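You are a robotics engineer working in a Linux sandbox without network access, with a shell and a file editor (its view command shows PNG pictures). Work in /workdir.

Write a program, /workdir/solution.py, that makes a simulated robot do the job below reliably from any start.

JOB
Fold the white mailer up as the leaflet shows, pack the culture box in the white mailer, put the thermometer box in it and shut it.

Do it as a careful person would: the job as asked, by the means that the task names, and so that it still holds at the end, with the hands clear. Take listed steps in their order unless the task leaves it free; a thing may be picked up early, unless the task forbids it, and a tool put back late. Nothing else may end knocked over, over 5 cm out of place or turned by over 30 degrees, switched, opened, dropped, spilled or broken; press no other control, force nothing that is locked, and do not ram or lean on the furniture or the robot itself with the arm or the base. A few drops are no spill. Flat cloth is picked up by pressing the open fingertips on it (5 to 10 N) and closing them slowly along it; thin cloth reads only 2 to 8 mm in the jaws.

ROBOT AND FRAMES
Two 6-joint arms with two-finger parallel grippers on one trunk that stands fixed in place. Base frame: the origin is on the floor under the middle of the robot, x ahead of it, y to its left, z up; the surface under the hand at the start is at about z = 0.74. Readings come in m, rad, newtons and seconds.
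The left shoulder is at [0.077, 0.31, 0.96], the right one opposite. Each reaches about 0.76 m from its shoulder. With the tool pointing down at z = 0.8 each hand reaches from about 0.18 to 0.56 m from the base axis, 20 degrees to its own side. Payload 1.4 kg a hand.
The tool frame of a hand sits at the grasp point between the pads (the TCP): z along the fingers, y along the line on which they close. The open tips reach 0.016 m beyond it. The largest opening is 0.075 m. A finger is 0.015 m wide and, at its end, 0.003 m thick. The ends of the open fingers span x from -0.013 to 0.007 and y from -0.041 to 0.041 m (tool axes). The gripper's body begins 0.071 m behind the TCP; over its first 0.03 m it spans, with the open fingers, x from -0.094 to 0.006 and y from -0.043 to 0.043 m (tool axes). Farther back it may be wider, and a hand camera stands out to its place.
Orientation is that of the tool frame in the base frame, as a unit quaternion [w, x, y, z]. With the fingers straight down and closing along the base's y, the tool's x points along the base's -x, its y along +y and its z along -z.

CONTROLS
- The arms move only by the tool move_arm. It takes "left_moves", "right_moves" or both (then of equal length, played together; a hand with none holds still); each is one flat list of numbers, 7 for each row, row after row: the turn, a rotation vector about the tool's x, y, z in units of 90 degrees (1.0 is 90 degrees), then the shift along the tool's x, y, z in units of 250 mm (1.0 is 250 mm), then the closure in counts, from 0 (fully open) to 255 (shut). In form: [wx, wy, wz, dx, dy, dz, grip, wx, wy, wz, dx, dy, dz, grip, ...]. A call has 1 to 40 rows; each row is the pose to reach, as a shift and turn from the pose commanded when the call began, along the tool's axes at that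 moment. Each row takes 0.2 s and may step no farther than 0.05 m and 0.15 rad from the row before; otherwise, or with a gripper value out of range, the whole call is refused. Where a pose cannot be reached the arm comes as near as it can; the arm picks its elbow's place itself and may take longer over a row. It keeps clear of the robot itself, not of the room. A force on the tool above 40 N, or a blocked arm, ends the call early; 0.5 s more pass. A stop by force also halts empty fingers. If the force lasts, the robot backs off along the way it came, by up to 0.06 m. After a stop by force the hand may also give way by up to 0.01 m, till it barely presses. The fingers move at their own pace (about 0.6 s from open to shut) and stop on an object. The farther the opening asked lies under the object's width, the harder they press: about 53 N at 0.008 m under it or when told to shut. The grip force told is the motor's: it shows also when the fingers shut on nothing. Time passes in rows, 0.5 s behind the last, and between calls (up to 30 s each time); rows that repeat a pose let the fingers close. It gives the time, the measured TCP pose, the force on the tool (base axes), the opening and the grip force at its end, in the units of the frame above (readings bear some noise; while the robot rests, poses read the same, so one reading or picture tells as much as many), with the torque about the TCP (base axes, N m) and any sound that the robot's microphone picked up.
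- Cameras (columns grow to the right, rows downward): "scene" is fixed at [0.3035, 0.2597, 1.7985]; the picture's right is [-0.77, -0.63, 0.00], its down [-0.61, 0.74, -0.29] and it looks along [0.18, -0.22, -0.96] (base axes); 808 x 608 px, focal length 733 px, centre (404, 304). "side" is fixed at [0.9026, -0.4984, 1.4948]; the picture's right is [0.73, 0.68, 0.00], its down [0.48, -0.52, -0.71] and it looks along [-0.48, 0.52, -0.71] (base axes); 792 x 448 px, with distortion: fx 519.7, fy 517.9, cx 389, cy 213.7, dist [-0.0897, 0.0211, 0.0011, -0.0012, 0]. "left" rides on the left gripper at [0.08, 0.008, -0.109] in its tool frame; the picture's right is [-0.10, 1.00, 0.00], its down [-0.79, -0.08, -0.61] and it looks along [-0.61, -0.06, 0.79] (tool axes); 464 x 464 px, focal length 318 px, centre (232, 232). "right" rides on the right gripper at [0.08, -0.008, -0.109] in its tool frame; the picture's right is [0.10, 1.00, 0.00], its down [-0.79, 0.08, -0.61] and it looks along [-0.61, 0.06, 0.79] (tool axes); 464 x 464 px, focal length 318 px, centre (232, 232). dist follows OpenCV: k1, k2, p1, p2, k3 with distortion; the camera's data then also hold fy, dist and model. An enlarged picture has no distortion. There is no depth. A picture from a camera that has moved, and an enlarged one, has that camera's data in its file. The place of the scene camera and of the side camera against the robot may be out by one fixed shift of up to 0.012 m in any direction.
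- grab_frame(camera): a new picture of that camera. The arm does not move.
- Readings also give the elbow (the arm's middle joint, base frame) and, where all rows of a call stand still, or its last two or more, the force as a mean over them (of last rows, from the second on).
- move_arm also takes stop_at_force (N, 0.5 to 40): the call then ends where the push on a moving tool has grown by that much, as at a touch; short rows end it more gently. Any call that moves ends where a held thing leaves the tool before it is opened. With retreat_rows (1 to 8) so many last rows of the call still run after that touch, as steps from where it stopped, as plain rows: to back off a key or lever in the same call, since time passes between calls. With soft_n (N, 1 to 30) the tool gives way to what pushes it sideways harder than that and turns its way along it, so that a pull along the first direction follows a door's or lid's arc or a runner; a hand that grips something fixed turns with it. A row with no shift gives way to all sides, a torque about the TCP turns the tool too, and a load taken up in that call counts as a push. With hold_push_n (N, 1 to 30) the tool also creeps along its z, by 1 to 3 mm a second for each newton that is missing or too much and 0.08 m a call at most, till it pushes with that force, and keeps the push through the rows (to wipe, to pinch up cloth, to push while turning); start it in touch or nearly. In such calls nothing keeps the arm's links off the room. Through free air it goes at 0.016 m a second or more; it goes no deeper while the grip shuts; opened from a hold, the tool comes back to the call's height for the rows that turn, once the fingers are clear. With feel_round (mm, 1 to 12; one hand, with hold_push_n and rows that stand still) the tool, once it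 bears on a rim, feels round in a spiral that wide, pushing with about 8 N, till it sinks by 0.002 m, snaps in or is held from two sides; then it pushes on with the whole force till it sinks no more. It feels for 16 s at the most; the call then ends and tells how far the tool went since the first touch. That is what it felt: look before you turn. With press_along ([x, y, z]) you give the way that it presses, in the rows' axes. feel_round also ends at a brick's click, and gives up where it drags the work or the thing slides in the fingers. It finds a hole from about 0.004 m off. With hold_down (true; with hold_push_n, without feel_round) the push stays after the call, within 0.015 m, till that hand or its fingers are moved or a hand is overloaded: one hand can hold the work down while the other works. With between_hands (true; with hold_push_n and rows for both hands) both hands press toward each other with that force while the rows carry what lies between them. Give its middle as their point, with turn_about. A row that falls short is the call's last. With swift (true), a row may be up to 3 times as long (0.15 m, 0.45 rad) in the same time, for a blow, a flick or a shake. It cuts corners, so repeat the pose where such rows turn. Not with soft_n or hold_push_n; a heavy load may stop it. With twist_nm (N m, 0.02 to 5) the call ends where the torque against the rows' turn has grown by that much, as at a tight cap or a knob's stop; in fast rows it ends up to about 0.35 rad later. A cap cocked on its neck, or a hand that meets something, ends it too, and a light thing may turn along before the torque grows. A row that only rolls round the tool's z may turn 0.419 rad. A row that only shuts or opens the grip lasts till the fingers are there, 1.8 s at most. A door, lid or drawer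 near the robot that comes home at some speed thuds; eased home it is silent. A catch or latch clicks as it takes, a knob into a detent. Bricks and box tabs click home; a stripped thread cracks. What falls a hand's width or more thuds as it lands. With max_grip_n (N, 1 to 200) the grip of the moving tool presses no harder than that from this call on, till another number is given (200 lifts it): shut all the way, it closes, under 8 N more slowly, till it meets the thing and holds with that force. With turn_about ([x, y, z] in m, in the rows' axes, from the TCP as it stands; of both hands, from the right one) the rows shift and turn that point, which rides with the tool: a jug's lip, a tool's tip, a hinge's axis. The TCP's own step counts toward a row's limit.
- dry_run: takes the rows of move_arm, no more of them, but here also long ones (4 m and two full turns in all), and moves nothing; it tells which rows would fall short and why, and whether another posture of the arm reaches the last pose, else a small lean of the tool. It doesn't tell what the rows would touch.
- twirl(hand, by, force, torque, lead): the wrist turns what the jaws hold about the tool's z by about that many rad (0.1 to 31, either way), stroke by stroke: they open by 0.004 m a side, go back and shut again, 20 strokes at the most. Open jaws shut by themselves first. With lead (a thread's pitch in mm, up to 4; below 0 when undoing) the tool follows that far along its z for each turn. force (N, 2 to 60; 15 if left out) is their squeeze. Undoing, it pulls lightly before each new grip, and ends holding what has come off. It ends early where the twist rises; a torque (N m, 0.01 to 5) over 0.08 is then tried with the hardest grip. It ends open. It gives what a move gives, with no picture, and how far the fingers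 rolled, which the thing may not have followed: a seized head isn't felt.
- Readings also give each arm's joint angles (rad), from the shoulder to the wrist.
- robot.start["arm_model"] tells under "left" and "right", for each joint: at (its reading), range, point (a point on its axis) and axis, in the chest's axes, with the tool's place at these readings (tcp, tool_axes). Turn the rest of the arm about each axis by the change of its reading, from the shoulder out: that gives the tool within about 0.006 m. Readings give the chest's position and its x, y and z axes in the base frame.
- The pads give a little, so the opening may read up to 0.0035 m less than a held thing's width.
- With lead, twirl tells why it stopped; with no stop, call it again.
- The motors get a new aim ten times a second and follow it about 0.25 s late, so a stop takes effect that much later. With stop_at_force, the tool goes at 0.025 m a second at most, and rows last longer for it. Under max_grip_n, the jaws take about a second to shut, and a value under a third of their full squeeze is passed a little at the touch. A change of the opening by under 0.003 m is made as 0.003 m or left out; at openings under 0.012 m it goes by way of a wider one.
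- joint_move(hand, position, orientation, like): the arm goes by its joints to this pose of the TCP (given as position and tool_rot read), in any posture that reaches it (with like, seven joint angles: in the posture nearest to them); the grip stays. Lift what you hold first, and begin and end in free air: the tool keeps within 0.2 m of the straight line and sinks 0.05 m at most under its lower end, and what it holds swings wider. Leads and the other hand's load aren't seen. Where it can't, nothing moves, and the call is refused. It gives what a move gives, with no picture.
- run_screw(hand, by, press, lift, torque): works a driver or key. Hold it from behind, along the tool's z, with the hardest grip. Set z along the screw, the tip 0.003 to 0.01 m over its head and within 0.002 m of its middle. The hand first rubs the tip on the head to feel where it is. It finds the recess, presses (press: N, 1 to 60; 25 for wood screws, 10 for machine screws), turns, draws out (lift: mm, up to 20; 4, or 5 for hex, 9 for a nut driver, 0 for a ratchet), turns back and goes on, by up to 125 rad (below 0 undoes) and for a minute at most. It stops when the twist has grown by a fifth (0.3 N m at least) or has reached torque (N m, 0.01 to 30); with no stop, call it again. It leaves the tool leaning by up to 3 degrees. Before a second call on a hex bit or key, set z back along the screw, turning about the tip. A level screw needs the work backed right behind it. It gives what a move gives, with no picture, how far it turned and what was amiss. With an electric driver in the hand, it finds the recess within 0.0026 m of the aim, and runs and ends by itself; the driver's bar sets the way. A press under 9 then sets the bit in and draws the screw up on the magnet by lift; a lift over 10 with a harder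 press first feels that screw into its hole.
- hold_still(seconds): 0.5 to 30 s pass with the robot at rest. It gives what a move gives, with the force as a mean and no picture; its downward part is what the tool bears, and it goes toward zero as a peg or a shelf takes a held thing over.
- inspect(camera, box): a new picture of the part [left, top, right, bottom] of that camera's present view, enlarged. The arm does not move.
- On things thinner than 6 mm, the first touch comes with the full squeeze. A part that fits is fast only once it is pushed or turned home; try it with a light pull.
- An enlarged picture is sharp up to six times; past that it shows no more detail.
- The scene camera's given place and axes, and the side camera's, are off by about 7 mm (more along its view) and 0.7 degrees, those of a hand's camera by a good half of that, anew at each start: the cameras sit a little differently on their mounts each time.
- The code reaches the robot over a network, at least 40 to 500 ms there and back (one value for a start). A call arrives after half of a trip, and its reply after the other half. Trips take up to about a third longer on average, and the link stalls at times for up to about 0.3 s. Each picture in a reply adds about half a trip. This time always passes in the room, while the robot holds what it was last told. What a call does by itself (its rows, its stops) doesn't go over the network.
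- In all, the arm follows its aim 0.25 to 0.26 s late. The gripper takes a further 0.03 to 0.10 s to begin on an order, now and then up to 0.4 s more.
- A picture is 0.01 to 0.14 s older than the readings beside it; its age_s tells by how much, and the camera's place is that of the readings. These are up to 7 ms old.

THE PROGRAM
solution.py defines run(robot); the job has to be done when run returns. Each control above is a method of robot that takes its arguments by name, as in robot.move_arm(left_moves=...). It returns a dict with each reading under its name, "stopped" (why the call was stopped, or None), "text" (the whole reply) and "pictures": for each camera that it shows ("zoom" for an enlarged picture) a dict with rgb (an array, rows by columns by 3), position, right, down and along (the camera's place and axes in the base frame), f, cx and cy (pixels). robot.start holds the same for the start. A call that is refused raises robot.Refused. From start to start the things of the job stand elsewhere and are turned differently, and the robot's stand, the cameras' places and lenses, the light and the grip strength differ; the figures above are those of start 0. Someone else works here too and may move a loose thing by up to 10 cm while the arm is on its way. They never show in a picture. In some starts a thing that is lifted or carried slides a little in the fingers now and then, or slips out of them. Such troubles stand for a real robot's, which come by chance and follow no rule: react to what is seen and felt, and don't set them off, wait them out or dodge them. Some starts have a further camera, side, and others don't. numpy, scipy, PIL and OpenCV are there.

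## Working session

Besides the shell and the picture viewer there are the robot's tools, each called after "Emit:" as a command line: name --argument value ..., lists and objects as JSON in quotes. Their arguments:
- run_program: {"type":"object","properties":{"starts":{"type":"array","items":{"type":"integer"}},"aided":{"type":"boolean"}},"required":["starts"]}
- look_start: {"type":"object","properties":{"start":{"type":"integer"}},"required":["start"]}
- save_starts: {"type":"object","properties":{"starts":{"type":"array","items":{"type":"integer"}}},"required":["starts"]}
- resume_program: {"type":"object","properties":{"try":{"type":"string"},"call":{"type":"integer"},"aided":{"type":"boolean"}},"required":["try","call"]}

Start 0 reads:
t: 0.0
left_position: [0.2712, 0.4515, 0.9938]
left_tool_rot: [-0.007, -0.006, 1.0, 0.006]
left_force: [-0.1, -0.3, -0.5]
left_moment: [0.01, 0.02, -0.01]
left_gripper_width: 0.075
left_grip_force: 0.0
left_joint angles: [-0.527, 0.101, 0.0, 1.667, 1.381, 1.588, -0.515]
left_elbow: [0.1, 0.323, 1.2229]
right_position: [0.342, -0.1985, 0.9503]
right_tool_rot: [0.005, -0.005, 1.0, 0.008]
right_force: [-0.7, -0.9, 0.6]
right_moment: [0.02, 0.01, 0.0]
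right_gripper_width: 0.075
right_grip_force: 0.1
right_joint angles: [0.297, 0.257, 0.0, 1.651, 1.22, 1.559, 0.288]
right_elbow: [0.1428, -0.2751, 1.2151]
chest position: [-0.0, -0.0001, 0.96]
chest axes: [[1.0, 0.0, 0.0], [0.0, 1.0, 0.0], [0.0, 0.0, 1.0]]
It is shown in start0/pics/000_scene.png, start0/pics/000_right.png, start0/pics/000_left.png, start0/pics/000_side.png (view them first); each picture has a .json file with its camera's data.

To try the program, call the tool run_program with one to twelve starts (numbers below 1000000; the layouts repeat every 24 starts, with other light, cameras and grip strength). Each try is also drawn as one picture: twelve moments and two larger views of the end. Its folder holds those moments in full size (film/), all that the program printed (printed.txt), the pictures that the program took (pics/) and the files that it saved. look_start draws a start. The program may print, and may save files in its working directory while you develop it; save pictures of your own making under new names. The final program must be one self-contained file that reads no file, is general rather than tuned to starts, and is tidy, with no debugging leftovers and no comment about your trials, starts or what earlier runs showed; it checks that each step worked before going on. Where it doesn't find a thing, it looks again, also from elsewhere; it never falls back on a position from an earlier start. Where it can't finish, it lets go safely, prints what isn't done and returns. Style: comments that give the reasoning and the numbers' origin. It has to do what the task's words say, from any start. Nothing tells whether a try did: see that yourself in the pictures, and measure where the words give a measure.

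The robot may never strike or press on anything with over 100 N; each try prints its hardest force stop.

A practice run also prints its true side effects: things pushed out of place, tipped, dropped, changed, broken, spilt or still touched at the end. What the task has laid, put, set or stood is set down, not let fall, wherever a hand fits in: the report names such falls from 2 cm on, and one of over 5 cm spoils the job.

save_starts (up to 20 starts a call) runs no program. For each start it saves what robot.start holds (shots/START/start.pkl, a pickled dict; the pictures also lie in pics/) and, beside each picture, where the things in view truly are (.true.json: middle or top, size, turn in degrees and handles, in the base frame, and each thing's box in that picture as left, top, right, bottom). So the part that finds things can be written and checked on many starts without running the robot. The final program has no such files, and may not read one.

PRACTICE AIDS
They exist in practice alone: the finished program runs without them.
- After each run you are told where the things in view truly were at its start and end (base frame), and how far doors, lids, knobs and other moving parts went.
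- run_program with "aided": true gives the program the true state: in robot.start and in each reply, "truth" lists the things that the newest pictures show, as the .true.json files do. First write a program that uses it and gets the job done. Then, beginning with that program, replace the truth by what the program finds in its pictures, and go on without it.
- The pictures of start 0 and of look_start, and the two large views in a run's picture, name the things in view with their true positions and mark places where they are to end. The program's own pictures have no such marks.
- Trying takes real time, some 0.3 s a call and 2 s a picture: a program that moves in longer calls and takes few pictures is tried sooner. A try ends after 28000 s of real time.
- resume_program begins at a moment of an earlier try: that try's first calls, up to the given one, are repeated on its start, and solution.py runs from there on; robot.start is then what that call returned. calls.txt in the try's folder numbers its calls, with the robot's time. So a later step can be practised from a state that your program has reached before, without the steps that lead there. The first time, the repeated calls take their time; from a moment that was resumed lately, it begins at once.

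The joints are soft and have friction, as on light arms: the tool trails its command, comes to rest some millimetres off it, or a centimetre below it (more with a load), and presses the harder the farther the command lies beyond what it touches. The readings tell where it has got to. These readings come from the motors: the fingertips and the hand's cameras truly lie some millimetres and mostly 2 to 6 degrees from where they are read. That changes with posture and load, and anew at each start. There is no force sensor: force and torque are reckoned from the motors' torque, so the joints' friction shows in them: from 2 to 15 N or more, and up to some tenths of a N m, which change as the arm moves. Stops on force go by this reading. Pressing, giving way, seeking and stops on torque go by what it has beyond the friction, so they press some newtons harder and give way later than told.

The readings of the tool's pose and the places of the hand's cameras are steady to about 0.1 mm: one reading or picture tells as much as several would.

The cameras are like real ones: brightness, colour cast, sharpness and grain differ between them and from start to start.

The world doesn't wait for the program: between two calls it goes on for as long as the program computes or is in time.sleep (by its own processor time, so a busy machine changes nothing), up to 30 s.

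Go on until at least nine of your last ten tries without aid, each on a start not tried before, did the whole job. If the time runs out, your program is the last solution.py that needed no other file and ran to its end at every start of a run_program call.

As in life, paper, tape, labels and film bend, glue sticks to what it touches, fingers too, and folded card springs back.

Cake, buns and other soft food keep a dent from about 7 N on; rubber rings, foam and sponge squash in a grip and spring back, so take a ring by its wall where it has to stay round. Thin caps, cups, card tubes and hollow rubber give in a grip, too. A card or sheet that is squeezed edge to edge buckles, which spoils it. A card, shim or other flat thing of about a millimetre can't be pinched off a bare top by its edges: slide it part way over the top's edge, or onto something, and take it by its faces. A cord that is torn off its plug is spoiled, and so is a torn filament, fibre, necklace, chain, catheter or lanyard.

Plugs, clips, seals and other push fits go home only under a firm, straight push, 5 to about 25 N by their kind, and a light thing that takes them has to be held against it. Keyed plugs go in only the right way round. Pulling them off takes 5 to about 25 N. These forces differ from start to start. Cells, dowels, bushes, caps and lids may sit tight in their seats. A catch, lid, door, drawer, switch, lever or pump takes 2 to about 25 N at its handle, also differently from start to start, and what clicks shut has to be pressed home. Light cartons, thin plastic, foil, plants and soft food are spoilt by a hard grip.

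```bash
cd /workdir; ls -laR . | head -50; for f in start0/pics/*.json; do echo $f; cat $f; echo; done; nproc; free -g; python3 -V; pip list 2>/dev/null
```

```text
.:
total 16
drwxr-xr-x  4 agent agent 4096 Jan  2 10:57 .
drwxr-xr-x 22 root  root  4096 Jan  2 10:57 ..
drwxr-xr-x  2 agent agent 4096 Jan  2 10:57 pics
drwxr-xr-x  3 agent agent 4096 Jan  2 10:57 start0

./pics:
total 8
drwxr-xr-x 2 agent agent 4096 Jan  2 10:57 .
drwxr-xr-x 4 agent agent 4096 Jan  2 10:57 ..

./start0:
total 12
drwxr-xr-x 3 agent agent 4096 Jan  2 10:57 .
drwxr-xr-x 4 agent agent 4096 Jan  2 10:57 ..
drwxr-xr-x 2 agent agent 4096 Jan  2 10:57 pics

./start0/pics:
total 1844
drwxr-xr-x 2 agent agent   4096 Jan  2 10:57 .
drwxr-xr-x 3 agent agent   4096 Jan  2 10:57 ..
-rw-r--r-- 1 agent agent    197 Jan  1  1970 000_left.json
-rw-r--r-- 1 agent agent 289324 Jan  1  1970 000_left.png
-rw-r--r-- 1 agent agent    199 Jan  1  1970 000_right.json
-rw-r--r-- 1 agent agent 319347 Jan  1  1970 000_right.png
-rw-r--r-- 1 agent agent    199 Jan  1  1970 000_scene.json
-rw-r--r-- 1 agent agent 733222 Jan  1  1970 000_scene.png
-rw-r--r-- 1 agent agent    277 Jan  1  1970 000_side.json
-rw-r--r-- 1 agent agent 513175 Jan  1  1970 000_side.png
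start0/pics/000_left.json
{"position": [0.1922, 0.4576, 1.1043], "right": [0.085, 0.9964, 0.0105], "down": [0.7976, -0.0744, 0.5986], "along": [0.5971, -0.0426, -0.801], "f": 317.9, "cx": 232.0, "cy": 232.0, "age_s": 0.022}
start0/pics/000_right.json
{"position": [0.2618, -0.2089, 1.0589], "right": [-0.1072, 0.9941, 0.0156], "down": [0.7807, 0.0744, 0.6204], "along": [0.6157, 0.0786, -0.7841], "f": 317.9, "cx": 232.0, "cy": 232.0, "age_s": 0.036}
start0/pics/000_scene.json
{"position": [0.3035, 0.2597, 1.7985], "right": [-0.7747, -0.6323, 0.0], "down": [-0.6061, 0.7425, -0.2851], "along": [0.1803, -0.2209, -0.9585], "f": 733.0, "cx": 404.0, "cy": 304.0, "age_s": 0.042}
start0/pics/000_side.json
{"position": [0.9026, -0.4984, 1.4948], "right": [0.7348, 0.6782, 0.0], "down": [0.4799, -0.5199, -0.7067], "along": [-0.4793, 0.5193, -0.7075], "f": 519.7, "cx": 389.0, "cy": 213.7, "fy": 517.9, "dist": [-0.0897, 0.0211, 0.0011, -0.0012, 0], "model": "radial", "age_s": 0.057}
2
               total        used        free      shared  buff/cache   available
Mem:               3           0           3           0           0           3
Swap:              0           0           0
Python 3.13.15
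```

View /workdir/start0/pics/000_scene.png

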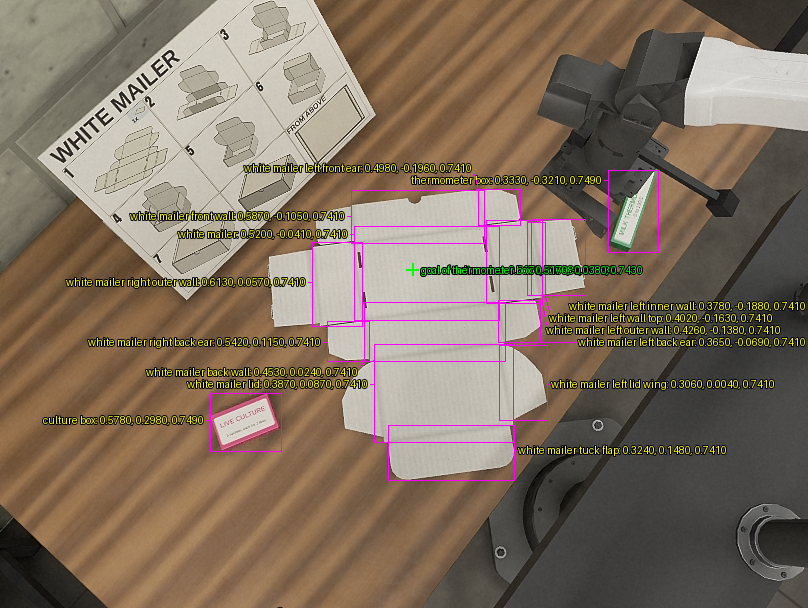

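View /workdir/start0/pics/000_side.png

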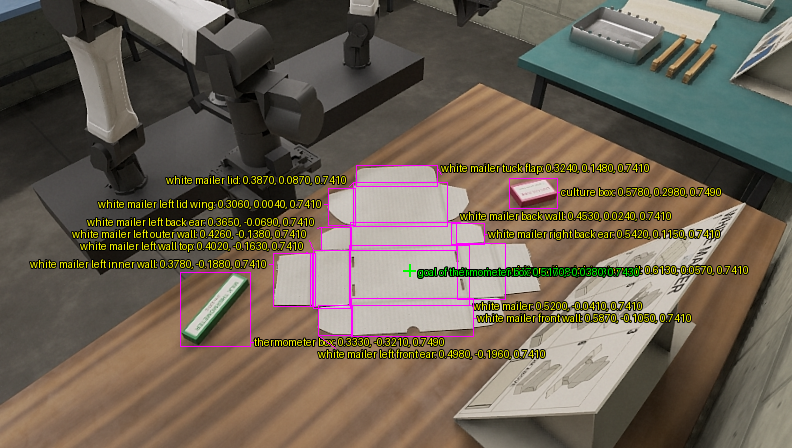

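View /workdir/start0/pics/000_left.png

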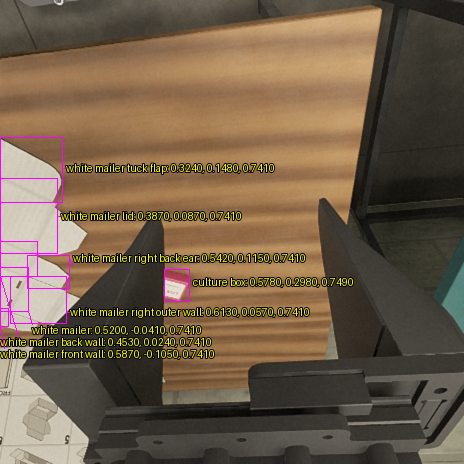

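View /workdir/start0/pics/000_right.png

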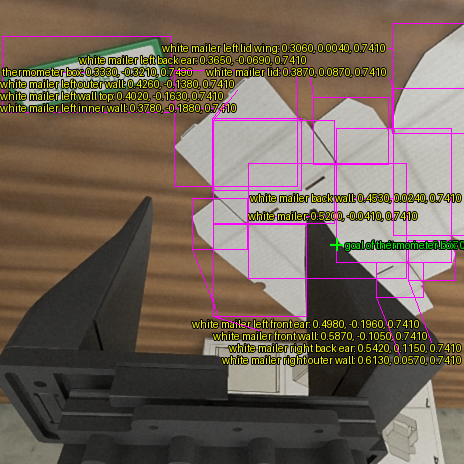

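Emit:
save_starts --starts '[0,1,2,3,4,5,6,7,8,9,10,11]'

```text
shots/0: start.pkl, pics/000_scene.true.json, pics/000_right.true.json, pics/000_left.true.json, pics/000_side.true.json
shots/1: start.pkl, pics/000_scene.true.json, pics/000_right.true.json, pics/000_left.true.json, pics/000_side.true.json
shots/2: start.pkl, pics/000_scene.true.json, pics/000_right.true.json, pics/000_left.true.json, pics/000_side.true.json
shots/3: start.pkl, pics/000_scene.true.json, pics/000_right.true.json, pics/000_left.true.json, pics/000_side.true.json
shots/4: start.pkl, pics/000_scene.true.json, pics/000_right.true.json, pics/000_left.true.json, pics/000_side.true.json
shots/5: start.pkl, pics/000_scene.true.json, pics/000_right.true.json, pics/000_left.true.json, pics/000_side.true.json
shots/6: start.pkl, pics/000_scene.true.json, pics/000_right.true.json, pics/000_left.true.json, pics/000_side.true.json
shots/7: start.pkl, pics/000_scene.true.json, pics/000_right.true.json, pics/000_left.true.json, pics/000_side.true.json
shots/8: start.pkl, pics/000_scene.true.json, pics/000_right.true.json, pics/000_left.true.json, pics/000_side.true.json
shots/9: start.pkl, pics/000_scene.true.json, pics/000_right.true.json, pics/000_left.true.json, pics/000_side.true.json
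shots/10: start.pkl, pics/000_scene.true.json, pics/000_right.true.json, pics/000_left.true.json, pics/000_side.true.json
shots/11: start.pkl, pics/000_scene.true.json, pics/000_right.true.json, pics/000_left.true.json, pics/000_side.true.json
```

```bash
cd /workdir; python3 -c "import numpy, scipy, cv2, PIL; print(numpy.__version__, scipy.__version__, cv2.__version__, PIL.__version__)"; python3 -m pip list 2>/dev/null; python3 -c "import matplotlib"; python3 -c "import mujoco"; which gcc g++ cc; ls /workdir /workdir/shots/*
```

```text
2.3.5 1.16.1 4.12.0 12.3.0
/workdir:
pics
shots
start0

/workdir/shots/0:
pics
start.pkl

/workdir/shots/1:
pics
start.pkl

/workdir/shots/10:
pics
start.pkl

/workdir/shots/11:
pics
start.pkl

/workdir/shots/2:
pics
start.pkl

/workdir/shots/3:
pics
start.pkl

/workdir/shots/4:
pics
start.pkl

/workdir/shots/5:
pics
start.pkl

/workdir/shots/6:
pics
start.pkl

/workdir/shots/7:
pics
start.pkl

/workdir/shots/8:
pics
start.pkl

/workdir/shots/9:
pics
start.pklTraceback (most recent call last):
  File "<string>", line 1, in <module>
    import matplotlib
ModuleNotFoundError: No module named 'matplotlib'
which: no gcc in (/usr/local/sbin:/usr/local/bin:/usr/sbin:/usr/bin:/sbin:/bin)
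which: no g++ in (/usr/local/sbin:/usr/local/bin:/usr/sbin:/usr/bin:/sbin:/bin)
which: no cc in (/usr/local/sbin:/usr/local/bin:/usr/sbin:/usr/bin:/sbin:/bin)
```

Emit:
save_starts --starts '[12,13,14,15,16,17,18,19,20,21,22,23]'

```text
shots/12: start.pkl, pics/000_scene.true.json, pics/000_right.true.json, pics/000_left.true.json, pics/000_side.true.json
shots/13: start.pkl, pics/000_scene.true.json, pics/000_right.true.json, pics/000_left.true.json, pics/000_side.true.json
shots/14: start.pkl, pics/000_scene.true.json, pics/000_right.true.json, pics/000_left.true.json, pics/000_side.true.json
shots/15: start.pkl, pics/000_scene.true.json, pics/000_right.true.json, pics/000_left.true.json, pics/000_side.true.json
shots/16: start.pkl, pics/000_scene.true.json, pics/000_right.true.json, pics/000_left.true.json, pics/000_side.true.json
shots/17: start.pkl, pics/000_scene.true.json, pics/000_right.true.json, pics/000_left.true.json, pics/000_side.true.json
shots/18: start.pkl, pics/000_scene.true.json, pics/000_right.true.json, pics/000_left.true.json, pics/000_side.true.json
shots/19: start.pkl, pics/000_scene.true.json, pics/000_right.true.json, pics/000_left.true.json, pics/000_side.true.json
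shots/20: start.pkl, pics/000_scene.true.json, pics/000_right.true.json, pics/000_left.true.json, pics/000_side.true.json
shots/21: start.pkl, pics/000_scene.true.json, pics/000_right.true.json, pics/000_left.true.json, pics/000_side.true.json
shots/22: start.pkl, pics/000_scene.true.json, pics/000_right.true.json, pics/000_left.true.json, pics/000_side.true.json
shots/23: start.pkl, pics/000_scene.true.json, pics/000_right.true.json, pics/000_left.true.json, pics/000_side.true.json
```

```bash
cd /workdir; ls shots/0/pics; cat shots/0/pics/000_scene.true.json; echo; python3 -c "
import pickle
s=pickle.load(open('shots/0/start.pkl','rb'))
for k,v in s.items():
    if k=='pictures':
        for c,p in v.items(): print(c,{a:(b if a!='rgb' else b.shape) for a,b in p.items()})
    else: print(k,repr(v))
"
```

```text
000_left.json
000_left.png
000_left.true.json
000_right.json
000_right.png
000_right.true.json
000_scene.json
000_scene.png
000_scene.true.json
000_side.json
000_side.png
000_side.true.json
{"time_s": 0.0, "things": [{"name": "white mailer", "centre": [0.52, -0.041, 0.741], "size": [0.206, 0.123, 0.003], "yaw": 46.0, "tilt": 0, "foot_top_z": [0.74, 0.743], "box": [354, 226, 499, 320]}, {"name": "culture box", "centre": [0.578, 0.298, 0.749], "size": [0.085, 0.052, 0.018], "yaw": -119.0, "tilt": 0, "foot_top_z": [0.74, 0.758], "box": [210, 393, 281, 451]}, {"name": "white mailer inside", "top": [0.517, -0.038, 0.743], "size": [0.162, 0.096], "yaw": 46.0}, {"name": "thermometer box", "centre": [0.333, -0.321, 0.749], "size": [0.14, 0.032, 0.018], "yaw": -74.0, "tilt": 0, "foot_top_z": [0.74, 0.758], "box": [608, 170, 658, 252]}, {"name": "white mailer left inner wall", "centre": [0.378, -0.188, 0.741], "handles": [[0.362, -0.205, 0.741]], "moves": "turns", "axis":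 [-0.72, 0.69, 0.0], "pivot": [0.4, -0.166, 0.741], "now": 0.0, "shut_open": [90.0, 0.0], "box": [531, 219, 585, 295]}, {"name": "white mailer left wall top", "centre": [0.402, -0.163, 0.741], "moves": "turns", "axis": [-0.72, 0.69, 0.0], "pivot": [0.405, -0.161, 0.741], "now": 0.0, "shut_open": [90.0, 0.0], "box": [527, 222, 545, 295]}, {"name": "white mailer left outer wall", "centre": [0.426, -0.138, 0.741], "moves": "turns", "axis": [-0.72, 0.69, 0.0], "pivot": [0.448, -0.115, 0.741], "now": 0.0, "shut_open": [90.0, 0.0], "box": [486, 220, 542, 303]}, {"name": "white mailer left back ear", "centre": [0.365, -0.069, 0.741], "handles": [[0.353, -0.088, 0.741]], "moves": "turns", "axis": [-0.72, 0.69, 0.0], "pivot": [0.383, -0.048, 0.741], "now": 0.0, "shut_open": [90.0, 0.0], "box": [498, 300, 540, 342]}, {"name": "white mailer left front ear", "centre": [0.498, -0.196, 0.741], "handles": [[0.48, -0.209, 0.741]], "moves": "turns", "axis": [-0.72, 0.69, 0.0], "pivot": [0.518, -0.178, 0.741], "now": -0.0, "shut_open": [90.0, 0.0], "box": [478, 189, 520, 225]}, {"name": "white mailer left lid wing", "centre": [0.306, 0.004, 0.741], "handles": [[0.281, -0.003, 0.741]], "moves": "turns", "axis": [-0.72, 0.69, 0.0], "pivot": [0.324, 0.02, 0.741], "now": 0.0, "shut_open": [90.0, 0.0], "box": [499, 345, 547, 420]}, {"name": "white mailer back wall", "centre": [0.453, 0.024, 0.741], "moves": "turns", "axis": [0.69, 0.72, 0.0], "pivot": [0.476, 0.002, 0.741], "now": -0.0, "shut_open": [90.0, 0.0], "box": [364, 302, 505, 361]}, {"name": "white mailer front wall", "centre": [0.587, -0.105, 0.741], "moves": "turns", "axis": [-0.69, -0.72, 0.0], "pivot": [0.564, -0.083, 0.741], "now": 0.0, "shut_open": [90.0, 0.0], "box": [351, 190, 484, 243]}, {"name": "white mailer lid", "centre":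 [0.387, 0.087, 0.741], "moves": "turns", "axis": [0.69, 0.72, 0.0], "pivot": [0.43, 0.046, 0.741], "now": -0.0, "shut_open": [90.0, 0.0], "box": [374, 344, 513, 442]}, {"name": "white mailer tuck flap", "centre": [0.324, 0.148, 0.741], "handles": [[0.309, 0.162, 0.741]], "moves": "turns", "axis": [0.69, 0.72, 0.0], "pivot": [0.344, 0.128, 0.741], "now": -0.0, "shut_open": [90.0, 0.0], "box": [388, 425, 514, 480]}, {"name": "white mailer right back ear", "centre": [0.542, 0.115, 0.741], "handles": [[0.56, 0.128, 0.741]], "moves": "turns", "axis": [0.72, -0.69, 0.0], "pivot": [0.521, 0.096, 0.741], "now": 0.0, "shut_open": [90.0, 0.0], "box": [327, 321, 369, 361]}, {"name": "white mailer right outer wall", "centre": [0.613, 0.057, 0.741], "moves": "turns", "axis": [0.72, -0.69, 0.0], "pivot": [0.591, 0.034, 0.741], "now": 0.0, "shut_open": [90.0, 0.0], "box": [312, 242, 362, 326]}]}
stopped None
text 't: 0.0\nleft_position: [0.2712, 0.4515, 0.9938]\nleft_tool_rot: [-0.007, -0.006, 1.0, 0.006]\nleft_force: [-0.1, -0.3, -0.5]\nleft_moment: [0.01, 0.02, -0.01]\nleft_gripper_width: 0.075\nleft_grip_force: 0.0\nleft_joint angles: [-0.527, 0.101, 0.0, 1.667, 1.381, 1.588, -0.515]\nleft_elbow: [0.1, 0.323, 1.2229]\nright_position: [0.342, -0.1985, 0.9503]\nright_tool_rot: [0.005, -0.005, 1.0, 0.008]\nright_force: [-0.7, -0.9, 0.6]\nright_moment: [0.02, 0.01, 0.0]\nright_gripper_width: 0.075\nright_grip_force: 0.1\nright_joint angles: [0.297, 0.257, 0.0, 1.651, 1.22, 1.559, 0.288]\nright_elbow: [0.1428, -0.2751, 1.2151]\nchest position: [-0.0, -0.0001, 0.96]\nchest axes: [[1.0, 0.0, 0.0], [0.0, 1.0, 0.0], [0.0, 0.0, 1.0]]'
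t 0.0
left_position [0.2712, 0.4515, 0.9938]
left_tool_rot [-0.007, -0.006, 1.0, 0.006]
left_force [-0.1, -0.3, -0.5]
left_moment [0.01, 0.02, -0.01]
left_gripper_width 0.075
left_grip_force 0.0
left_joint angles [-0.527, 0.101, 0.0, 1.667, 1.381, 1.588, -0.515]
left_elbow [0.1, 0.323, 1.2229]
right_position [0.342, -0.1985, 0.9503]
right_tool_rot [0.005, -0.005, 1.0, 0.008]
right_force [-0.7, -0.9, 0.6]
right_moment [0.02, 0.01, 0.0]
right_gripper_width 0.075
right_grip_force 0.1
right_joint angles [0.297, 0.257, 0.0, 1.651, 1.22, 1.559, 0.288]
right_elbow [0.1428, -0.2751, 1.2151]
chest position [-0.0, -0.0001, 0.96]
chest axes [[1.0, 0.0, 0.0], [0.0, 1.0, 0.0], [0.0, 0.0, 1.0]]
scene {'position': array([0.3035, 0.2597, 1.7985]), 'right': array([-0.7747, -0.6323,  0.    ]), 'down': array([-0.6061,  0.7425, -0.2851]), 'along': array([ 0.1803, -0.2209, -0.9585]), 'f': 733.0, 'cx': 404.0, 'cy': 304.0, 'age_s': 0.042, 'rgb': (608, 808, 3)}
right {'position': array([ 0.2618, -0.2089,  1.0589]), 'right': array([-0.1072,  0.9941,  0.0156]), 'down': array([0.7807, 0.0744, 0.6204]), 'along': array([ 0.6157,  0.0786, -0.7841]), 'f': 317.9, 'cx': 232.0, 'cy': 232.0, 'age_s': 0.036, 'rgb': (464, 464, 3)}
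left {'position': array([0.1922, 0.4576, 1.1043]), 'right': array([0.085 , 0.9964, 0.0105]), 'down': array([ 0.7976, -0.0744,  0.5986]), 'along': array([ 0.5971, -0.0426, -0.801 ]), 'f': 317.9, 'cx': 232.0, 'cy': 232.0, 'age_s': 0.022, 'rgb': (464, 464, 3)}
side {'position': array([ 0.9026, -0.4984,  1.4948]), 'right': array([0.7348, 0.6782, 0.    ]), 'down': array([ 0.4799, -0.5199, -0.7067]), 'along': array([-0.4793,  0.5193, -0.7075]), 'f': 519.7, 'cx': 389.0, 'cy': 213.7, 'fy': 517.9, 'dist': array([-0.0897,  0.0211,  0.0011, -0.0012,  0.    ]), 'model': 'radial', 'age_s': 0.057, 'rgb': (448, 792, 3)}
arm_model {'left': {'at': [-0.52709, 0.10105, 0.0, 1.66661, 1.38073, 1.58808, -0.51522], 'range': [[-2.58309, 3.01942], [-1.53589, 2.05949], [0.0, 0.0], [0.03491, 3.05433], [-1.53589, 1.53589], [0.03491, 3.10669], [-2.05949, 2.05949]], 'point': [[0.06, 0.3, -0.0409], [0.0773, 0.31, 0.0], [0.0773, 0.31, 0.0], [0.1003, 0.3234, 0.2627], [0.3181, 0.4502, 0.2736], [0.3518, 0.4698, 0.1993], [0.3171, 0.4504, 0.1643]], 'axis': [[0.0, 0.0, -1.0], [-0.5031, 0.8643, 0.0], [0.0, 0.0, 0.0], [-0.5031, 0.8643, 0.0], [-0.5031, 0.8643, 0.0], [0.8642, 0.503, -0.0067], [0.0145, -0.0115, 0.9998]], 'slides': [False, False, False, False, False, False, False], 'tcp': [0.2713, 0.4514, 0.0339], 'tool_axes': [[-0.9998, -0.0119, 0.0143], [-0.0117, 0.9999, 0.0117], [-0.0145, 0.0115, -0.9998]]}, 'right': {'at': [0.29688, 0.25621, 0.0, 1.65108, 1.21964, 1.55858, 0.2885], 'range': [[-2.58309, 3.01942], [-1.53589, 2.05949], [0.0, 0.0], [0.03491, 3.05433], [-1.53589, 1.53589], [0.03491, 3.10669], [-2.05949, 2.05949]], 'point': [[0.06, -0.3, -0.0409], [0.0791, -0.2941, 0.0], [0.0791, -0.2941, 0.0], [0.1431, -0.2746, 0.2554], [0.3832, -0.2011, 0.2311], [0.422, -0.1893, 0.1577], [0.3846, -0.2002, 0.1219]],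 'axis': [[0.0, 0.0, 1.0], [-0.2926, 0.9562, 0.0], [0.0, 0.0, 0.0], [-0.2926, 0.9562, 0.0], [-0.2926, 0.9562, 0.0], [-0.9561, -0.2925, -0.0148], [0.0105, 0.016, -0.9998]], 'slides': [False, False, False, False, False, False, False], 'tcp': [0.342, -0.1985, -0.0096], 'tool_axes': [[-0.9999, -0.0085, -0.0107], [-0.0086, 0.9998, 0.0159], [0.0105, 0.016, -0.9998]]}}
```

```bash
cd /workdir; mkdir -p v; cat > mont.py <<'E'
import cv2, numpy as np, json, os, sys
def mont(ims, cols, w):
    out=[]
    for im in ims:
        h=int(im.shape[0]*w/im.shape[1]); out.append(cv2.resize(im,(w,h),interpolation=cv2.INTER_AREA))
    H=max(i.shape[0] for i in out)
    out=[cv2.copyMakeBorder(i,0,H-i.shape[0],0,0,cv2.BORDER_CONSTANT) for i in out]
    while len(out)%cols: out.append(np.zeros_like(out[0]))
    return np.vstack([np.hstack(out[i:i+cols]) for i in range(0,len(out),cols)])
E
python3 -c "
from mont import *
for k in range(2):
    ims=[]
    for s in range(12*k,12*k+12):
        im=cv2.imread(f'shots/{s}/pics/000_scene.png'); cv2.putText(im,str(s),(10,50),0,1.6,(0,255,255),3); ims.append(im)
    cv2.imwrite(f'v/m{k}.png',mont(ims,4,480))
for s in range(24):
    T={}
    for c in ['scene','side','left','right']:
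        p=f'shots/{s}/pics/000_{c}.true.json'
        if os.path.exists(p):
            for t in json.load(open(p))['things']: T[t['name']]=t
    print(s, os.path.exists(f'shots/{s}/pics/000_side.png'), [(n,t.get('centre'),t.get('size'),t.get('yaw')) for n,t in T.items() if 'size' in t and 'inside' not in n])
"
```

```text
0 True [('white mailer', [0.52, -0.041, 0.741], [0.206, 0.123, 0.003], 46.0), ('culture box', [0.578, 0.298, 0.749], [0.085, 0.052, 0.018], -119.0), ('thermometer box', [0.333, -0.321, 0.749], [0.14, 0.032, 0.018], -74.0)]
1 True [('white mailer', [0.446, -0.029, 0.741], [0.206, 0.123, 0.003], -31.0), ('culture box', [0.356, 0.289, 0.749], [0.085, 0.052, 0.018], 33.0), ('thermometer box', [0.341, -0.294, 0.749], [0.14, 0.032, 0.018], 53.0)]
2 True [('white mailer', [0.422, -0.026, 0.741], [0.206, 0.123, 0.003], -84.0), ('culture box', [0.644, 0.247, 0.749], [0.085, 0.052, 0.018], 75.0), ('thermometer box', [0.605, -0.367, 0.749], [0.14, 0.032, 0.018], 160.0)]
3 True [('white mailer', [0.418, -0.1, 0.741], [0.206, 0.123, 0.003], -102.0), ('culture box', [0.399, 0.222, 0.749], [0.085, 0.052, 0.018], 12.0), ('thermometer box', [0.34, -0.474, 0.749], [0.14, 0.032, 0.018], -83.0)]
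4 True [('white mailer', [0.393, -0.146, 0.741], [0.206, 0.123, 0.003], -117.0), ('culture box', [0.284, 0.206, 0.749], [0.085, 0.052, 0.018], 45.0), ('thermometer box', [0.409, -0.464, 0.749], [0.14, 0.032, 0.018], 26.0)]
5 True [('white mailer', [0.424, 0.1, 0.741], [0.206, 0.123, 0.003], -130.0), ('culture box', [0.32, 0.356, 0.749], [0.085, 0.052, 0.018], -179.0), ('thermometer box', [0.404, -0.441, 0.749], [0.14, 0.032, 0.018], 17.0)]
6 True [('white mailer', [0.45, 0.104, 0.741], [0.206, 0.123, 0.003], -47.0), ('culture box', [0.427, 0.431, 0.749], [0.085, 0.052, 0.018], -54.0), ('thermometer box', [0.384, -0.251, 0.749], [0.14, 0.032, 0.018], 118.0)]
7 True [('white mailer', [0.457, 0.112, 0.741], [0.206, 0.123, 0.003], 6.0), ('culture box', [0.291, 0.469, 0.749], [0.085, 0.052, 0.018], -3.0), ('thermometer box', [0.39, -0.296, 0.749], [0.14, 0.032, 0.018], -170.0)]
8 True [('white mailer', [0.484, 0.027, 0.741], [0.206, 0.123, 0.003], 145.0), ('culture box', [0.398, 0.344, 0.749], [0.085, 0.052, 0.018], -60.0), ('thermometer box', [0.531, -0.305, 0.749], [0.14, 0.032, 0.018], -96.0)]
9 True [('white mailer', [0.457, -0.094, 0.741], [0.206, 0.123, 0.003], -22.0), ('culture box', [0.388, 0.249, 0.749], [0.085, 0.052, 0.018], 65.0), ('thermometer box', [0.485, -0.437, 0.749], [0.14, 0.032, 0.018], 103.0)]
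10 True [('white mailer', [0.404, -0.147, 0.741], [0.206, 0.123, 0.003], -95.0), ('culture box', [0.392, 0.214, 0.749], [0.085, 0.052, 0.018], 6.0), ('thermometer box', [0.4, -0.547, 0.749], [0.14, 0.032, 0.018], -72.0)]
11 True [('white mailer', [0.462, -0.045, 0.741], [0.206, 0.123, 0.003], -16.0), ('culture box', [0.305, 0.386, 0.749], [0.085, 0.052, 0.018], -20.0), ('thermometer box', [0.49, -0.423, 0.749], [0.14, 0.032, 0.018], 136.0)]
12 True [('white mailer', [0.395, 0.006, 0.741], [0.206, 0.123, 0.003], -90.0), ('culture box', [0.415, 0.313, 0.749], [0.085, 0.052, 0.018], 2.0), ('thermometer box', [0.505, -0.293, 0.749], [0.14, 0.032, 0.018], -89.0)]
13 True [('white mailer', [0.392, -0.091, 0.741], [0.206, 0.123, 0.003], -45.0), ('culture box', [0.327, 0.203, 0.749], [0.085, 0.052, 0.018], 10.0), ('thermometer box', [0.325, -0.383, 0.749], [0.14, 0.032, 0.018], -179.0)]
14 True [('white mailer', [0.415, -0.099, 0.741], [0.206, 0.123, 0.003], -139.0), ('culture box', [0.291, 0.153, 0.749], [0.085, 0.052, 0.018], -157.0), ('thermometer box', [0.477, -0.568, 0.749], [0.14, 0.032, 0.018], 152.0)]
15 True [('white mailer', [0.428, 0.004, 0.741], [0.206, 0.123, 0.003], -62.0), ('culture box', [0.466, 0.323, 0.749], [0.085, 0.052, 0.018], 52.0), ('thermometer box', [0.461, -0.337, 0.749], [0.14, 0.032, 0.018], 126.0)]
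16 True [('white mailer', [0.358, -0.136, 0.741], [0.206, 0.123, 0.003], -107.0), ('culture box', [0.339, 0.163, 0.749], [0.085, 0.052, 0.018], -121.0), ('thermometer box', [0.456, -0.439, 0.749], [0.14, 0.032, 0.018], -12.0)]
17 True [('white mailer', [0.552, -0.121, 0.741], [0.206, 0.123, 0.003], 118.0), ('culture box', [0.5, 0.248, 0.749], [0.085, 0.052, 0.018], 128.0), ('thermometer box', [0.487, -0.435, 0.749], [0.14, 0.032, 0.018], -77.0)]
18 True [('white mailer', [0.406, -0.139, 0.741], [0.206, 0.123, 0.003], -142.0), ('culture box', [0.399, 0.202, 0.749], [0.085, 0.052, 0.018], -17.0), ('thermometer box', [0.358, -0.547, 0.749], [0.14, 0.032, 0.018], 55.0)]
19 True [('white mailer', [0.446, -0.119, 0.741], [0.206, 0.123, 0.003], -65.0), ('culture box', [0.323, 0.18, 0.749], [0.085, 0.052, 0.018], 35.0), ('thermometer box', [0.462, -0.491, 0.749], [0.14, 0.032, 0.018], -5.0)]
20 True [('white mailer', [0.481, 0.062, 0.741], [0.206, 0.123, 0.003], 1.0), ('culture box', [0.312, 0.394, 0.749], [0.085, 0.052, 0.018], 41.0), ('thermometer box', [0.354, -0.412, 0.749], [0.14, 0.032, 0.018], 160.0)]
21 True [('white mailer', [0.403, 0.062, 0.741], [0.206, 0.123, 0.003], -66.0), ('culture box', [0.306, 0.362, 0.749], [0.085, 0.052, 0.018], 92.0), ('thermometer box', [0.288, -0.207, 0.749], [0.14, 0.032, 0.018], -53.0)]
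22 True [('white mailer', [0.394, -0.002, 0.741], [0.206, 0.123, 0.003], -117.0), ('culture box', [0.4, 0.35, 0.749], [0.085, 0.052, 0.018], 159.0), ('thermometer box', [0.444, -0.373, 0.749], [0.14, 0.032, 0.018], -31.0)]
23 True [('white mailer', [0.371, -0.031, 0.741], [0.206, 0.123, 0.003], -113.0), ('culture box', [0.494, 0.303, 0.749], [0.085, 0.052, 0.018], -91.0), ('thermometer box', [0.483, -0.301, 0.749], [0.14, 0.032, 0.018], 144.0)]
```

View /workdir/v/m0.png

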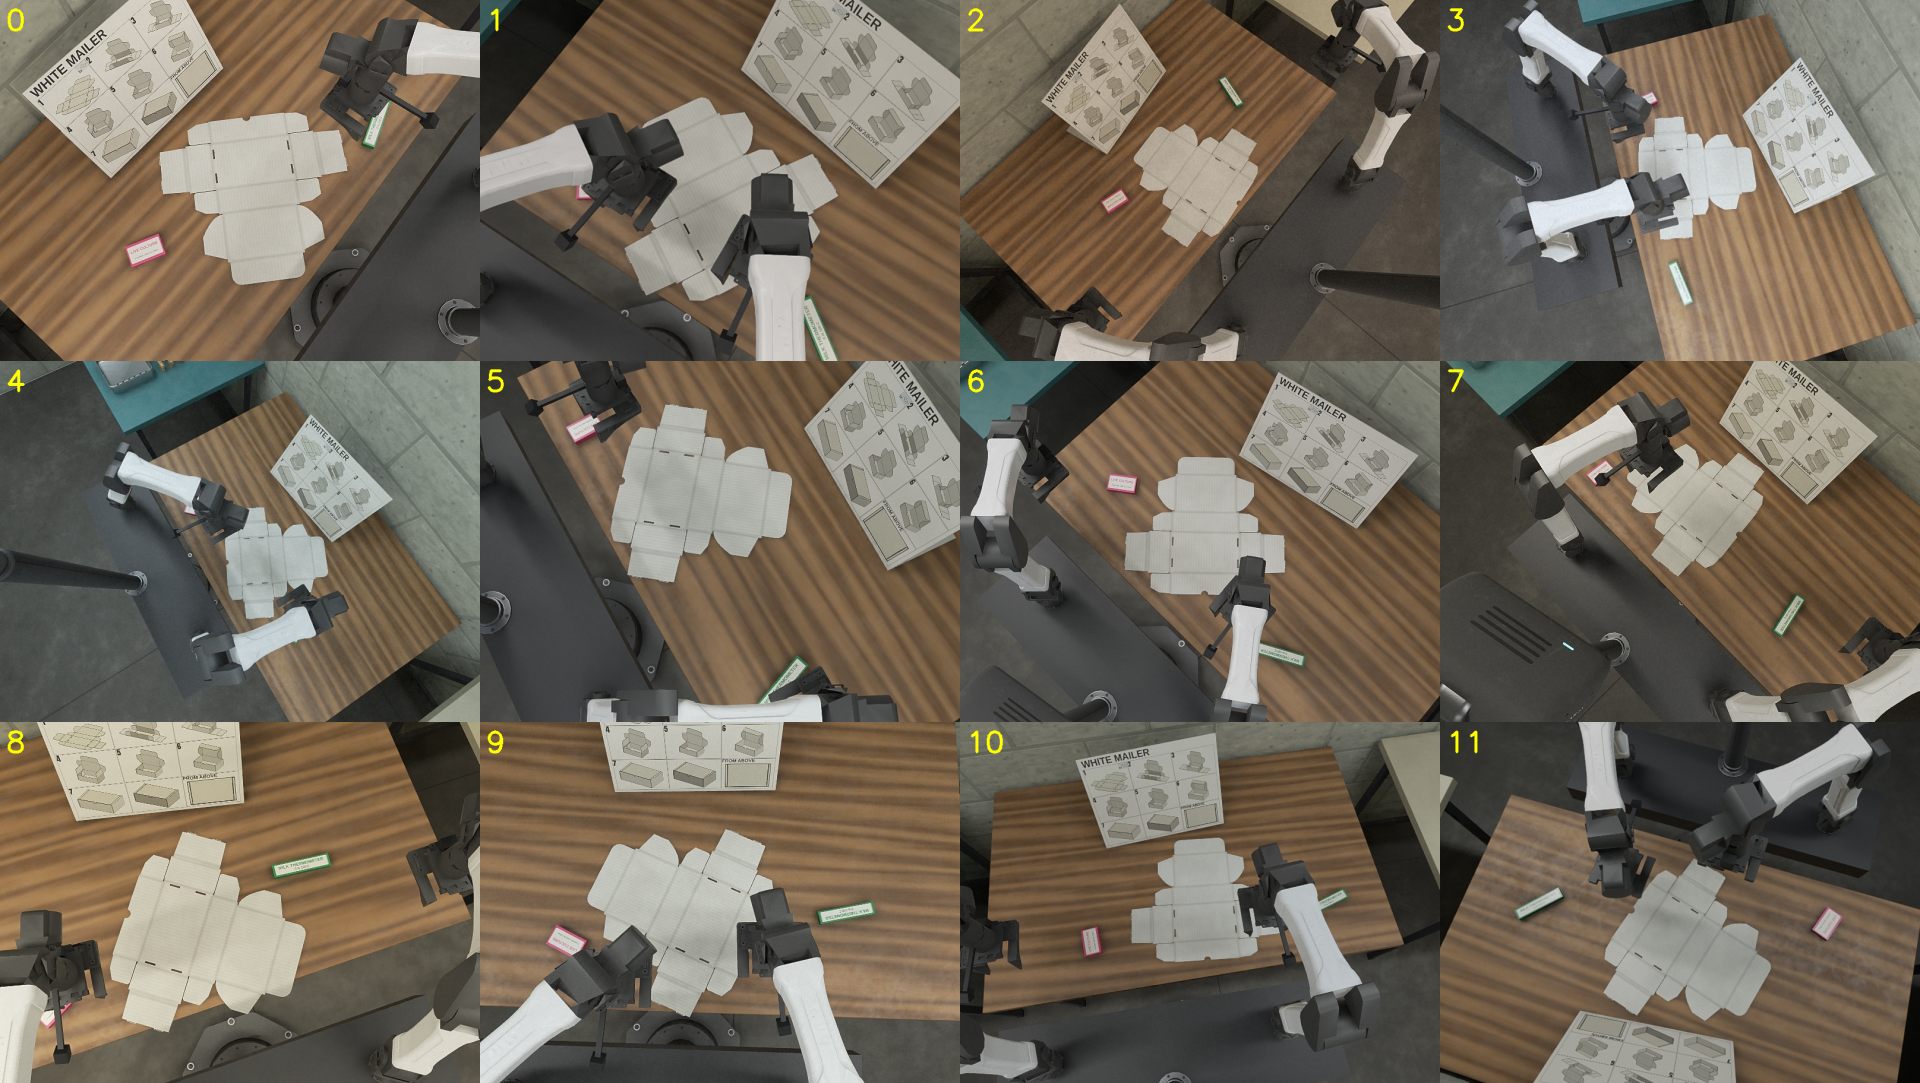

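View /workdir/v/m1.png

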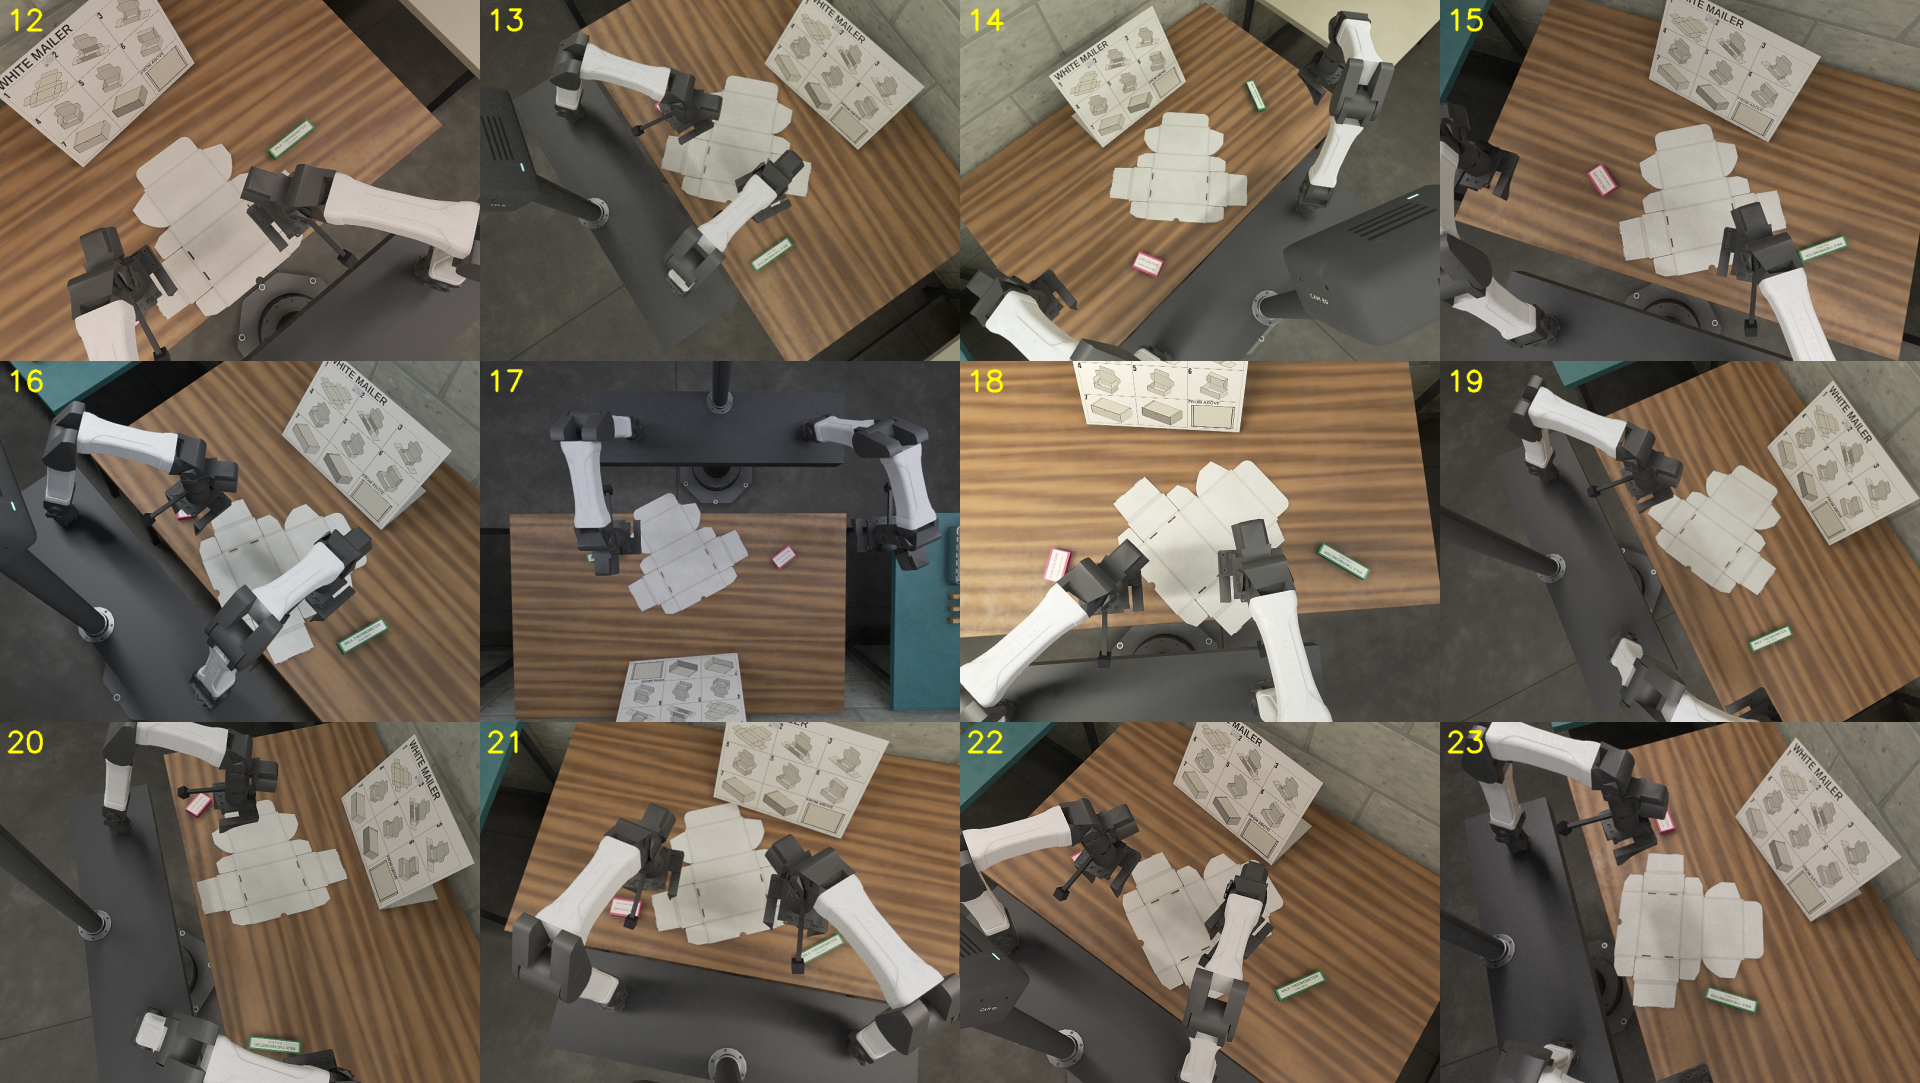

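```bash
cd /workdir; cat > solution.py <<'E'
import numpy as np, time, sys, os
def run(robot):
    print([a for a in dir(robot) if not a.startswith('_')])
    r=robot.inspect(camera='scene', box=[30,0,390,310]); print(r['text']); print({k:v for k,v in r['pictures']['zoom'].items() if k!='rgb'}, r['pictures']['zoom']['rgb'].shape)
    for b in [[85,110,185,210],[160,45,260,135],[230,0,330,80],[125,165,215,245],[195,100,285,180],[260,40,350,120],[160,200,260,300],[225,140,310,220],[280,70,380,170],[110,85,170,135]]:
        r=robot.inspect(camera='scene', box=b)
    for b in [[255,175,595,495],[260,180,430,340],[430,180,600,340],[310,320,440,490],[430,320,560,490]]:
        r=robot.inspect(camera='scene', box=b)
    r=robot.inspect(camera='side', box=[260,150,550,350])
    print(r.keys())
E
```

```text
(no output)
```

Emit:
run_program --starts '[0]' --aided true

```text
start 0: the program ran to its end; ended at 3 s after 17 calls; force stops 0; side effects: none; picture: runs/003_start0/film.png
truly, at the start (base frame, m): white mailer middle [0.52, -0.041, 0.741], turned 46.0 degrees; culture box middle [0.578, 0.298, 0.749], turned -119.0 degrees; white mailer inside top [0.517, -0.038, 0.743], turned 46.0 degrees; thermometer box middle [0.333, -0.321, 0.749], turned -74.0 degrees; white mailer left inner wall middle [0.378, -0.188, 0.741], turned to 0.0 degrees (shut 90.0, open 0.0); white mailer left wall top middle [0.402, -0.163, 0.741], turned to 0.0 degrees (shut 90.0, open 0.0); white mailer left outer wall middle [0.426, -0.138, 0.741], turned to 0.0 degrees (shut 90.0, open 0.0); white mailer left back ear middle [0.365, -0.069, 0.741], turned to 0.0 degrees (shut 90.0, open 0.0); white mailer left front ear middle [0.498, -0.196, 0.741], turned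 to -0.0 degrees (shut 90.0, open 0.0); white mailer left lid wing middle [0.306, 0.004, 0.741], turned to 0.0 degrees (shut 90.0, open 0.0); white mailer back wall middle [0.453, 0.024, 0.741], turned to -0.0 degrees (shut 90.0, open 0.0); white mailer front wall middle [0.587, -0.105, 0.741], turned to 0.0 degrees (shut 90.0, open 0.0); white mailer lid middle [0.387, 0.087, 0.741], turned to -0.0 degrees (shut 90.0, open 0.0); white mailer tuck flap middle [0.324, 0.148, 0.741], turned to -0.0 degrees (shut 90.0, open 0.0); white mailer right back ear middle [0.542, 0.115, 0.741], turned to 0.0 degrees (shut 90.0, open 0.0); white mailer right outer wall middle [0.613, 0.057, 0.741], turned to 0.0 degrees (shut 90.0, open 0.0)
truly, at the end (base frame, m): white mailer middle [0.52, -0.041, 0.741], turned 46.0 degrees; culture box middle [0.578, 0.298, 0.749], turned -119.0 degrees; white mailer inside top [0.517, -0.038, 0.743], turned 46.0 degrees; thermometer box middle [0.333, -0.321, 0.749], turned -74.0 degrees; white mailer left inner wall middle [0.378, -0.188, 0.741], turned to 0.0 degrees (shut 90.0, open 0.0); white mailer left wall top middle [0.402, -0.163, 0.741], turned to 0.0 degrees (shut 90.0, open 0.0); white mailer left outer wall middle [0.426, -0.138, 0.741], turned to 0.0 degrees (shut 90.0, open 0.0); white mailer left back ear middle [0.365, -0.069, 0.741], turned to 0.0 degrees (shut 90.0, open 0.0); white mailer left front ear middle [0.498, -0.196, 0.741], turned to -0.0 degrees (shut 90.0, open 0.0); white mailer left lid wing middle [0.306, 0.004, 0.741], turned to 0.0 degrees (shut 90.0, open 0.0); white mailer back wall middle [0.453, 0.024, 0.741], turned to -0.0 degrees (shut 90.0, open 0.0); white mailer front wall middle [0.587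, -0.105, 0.741], turned to 0.0 degrees (shut 90.0, open 0.0); white mailer lid middle [0.387, 0.087, 0.741], turned to -0.0 degrees (shut 90.0, open 0.0); white mailer tuck flap middle [0.324, 0.148, 0.741], turned to -0.0 degrees (shut 90.0, open 0.0); white mailer right back ear middle [0.542, 0.115, 0.741], turned to 0.0 degrees (shut 90.0, open 0.0); white mailer right outer wall middle [0.613, 0.057, 0.741], turned to 0.0 degrees (shut 90.0, open 0.0)
truly, parts that move: white mailer left inner wall turns from 90 (shut) to 0 (open) degrees: 0 at the start, 0 to 0 on the way, 0 at the end; white mailer left wall top turns from 90 (shut) to 0 (open) degrees: 0 at the start, 0 to 0 on the way, 0 at the end; white mailer left outer wall turns from 90 (shut) to 0 (open) degrees: 0 at the start, 0 to 0 on the way, 0 at the end; white mailer left back ear turns from 90 (shut) to 0 (open) degrees: 0 at the start, 0 to 0 on the way, 0 at the end; white mailer left front ear turns from 90 (shut) to 0 (open) degrees: -0 at the start, -0 to -0 on the way, -0 at the end; white mailer left lid wing turns from 90 (shut) to 0 (open) degrees: 0 at the start, 0 to 0 on the way, 0 at the end; white mailer back wall turns from 90 (shut) to 0 (open) degrees: -0 at the start, -0 to -0 on the way, -0 at the end; white mailer front wall turns from 90 (shut) to 0 (open) degrees: 0 at the start, 0 to 0 on the way, 0 at the end
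['Refused', 'start']
1.96 times; it has an f, cx and cy of its own
{'position': array([0.3035, 0.2597, 1.7985]), 'right': array([-0.7747, -0.6323,  0.    ]), 'down': array([-0.6061,  0.7425, -0.2851]), 'along': array([ 0.1803, -0.2209, -0.9585]), 'f': 1437.7, 'cx': 784.5, 'cy': 596.2, 'age_s': 0.076} (608, 808, 3)
dict_keys(['stopped', 'text', '2.20 times; it has an f, cx and cy of its own', 'truth', 'pictures'])
```

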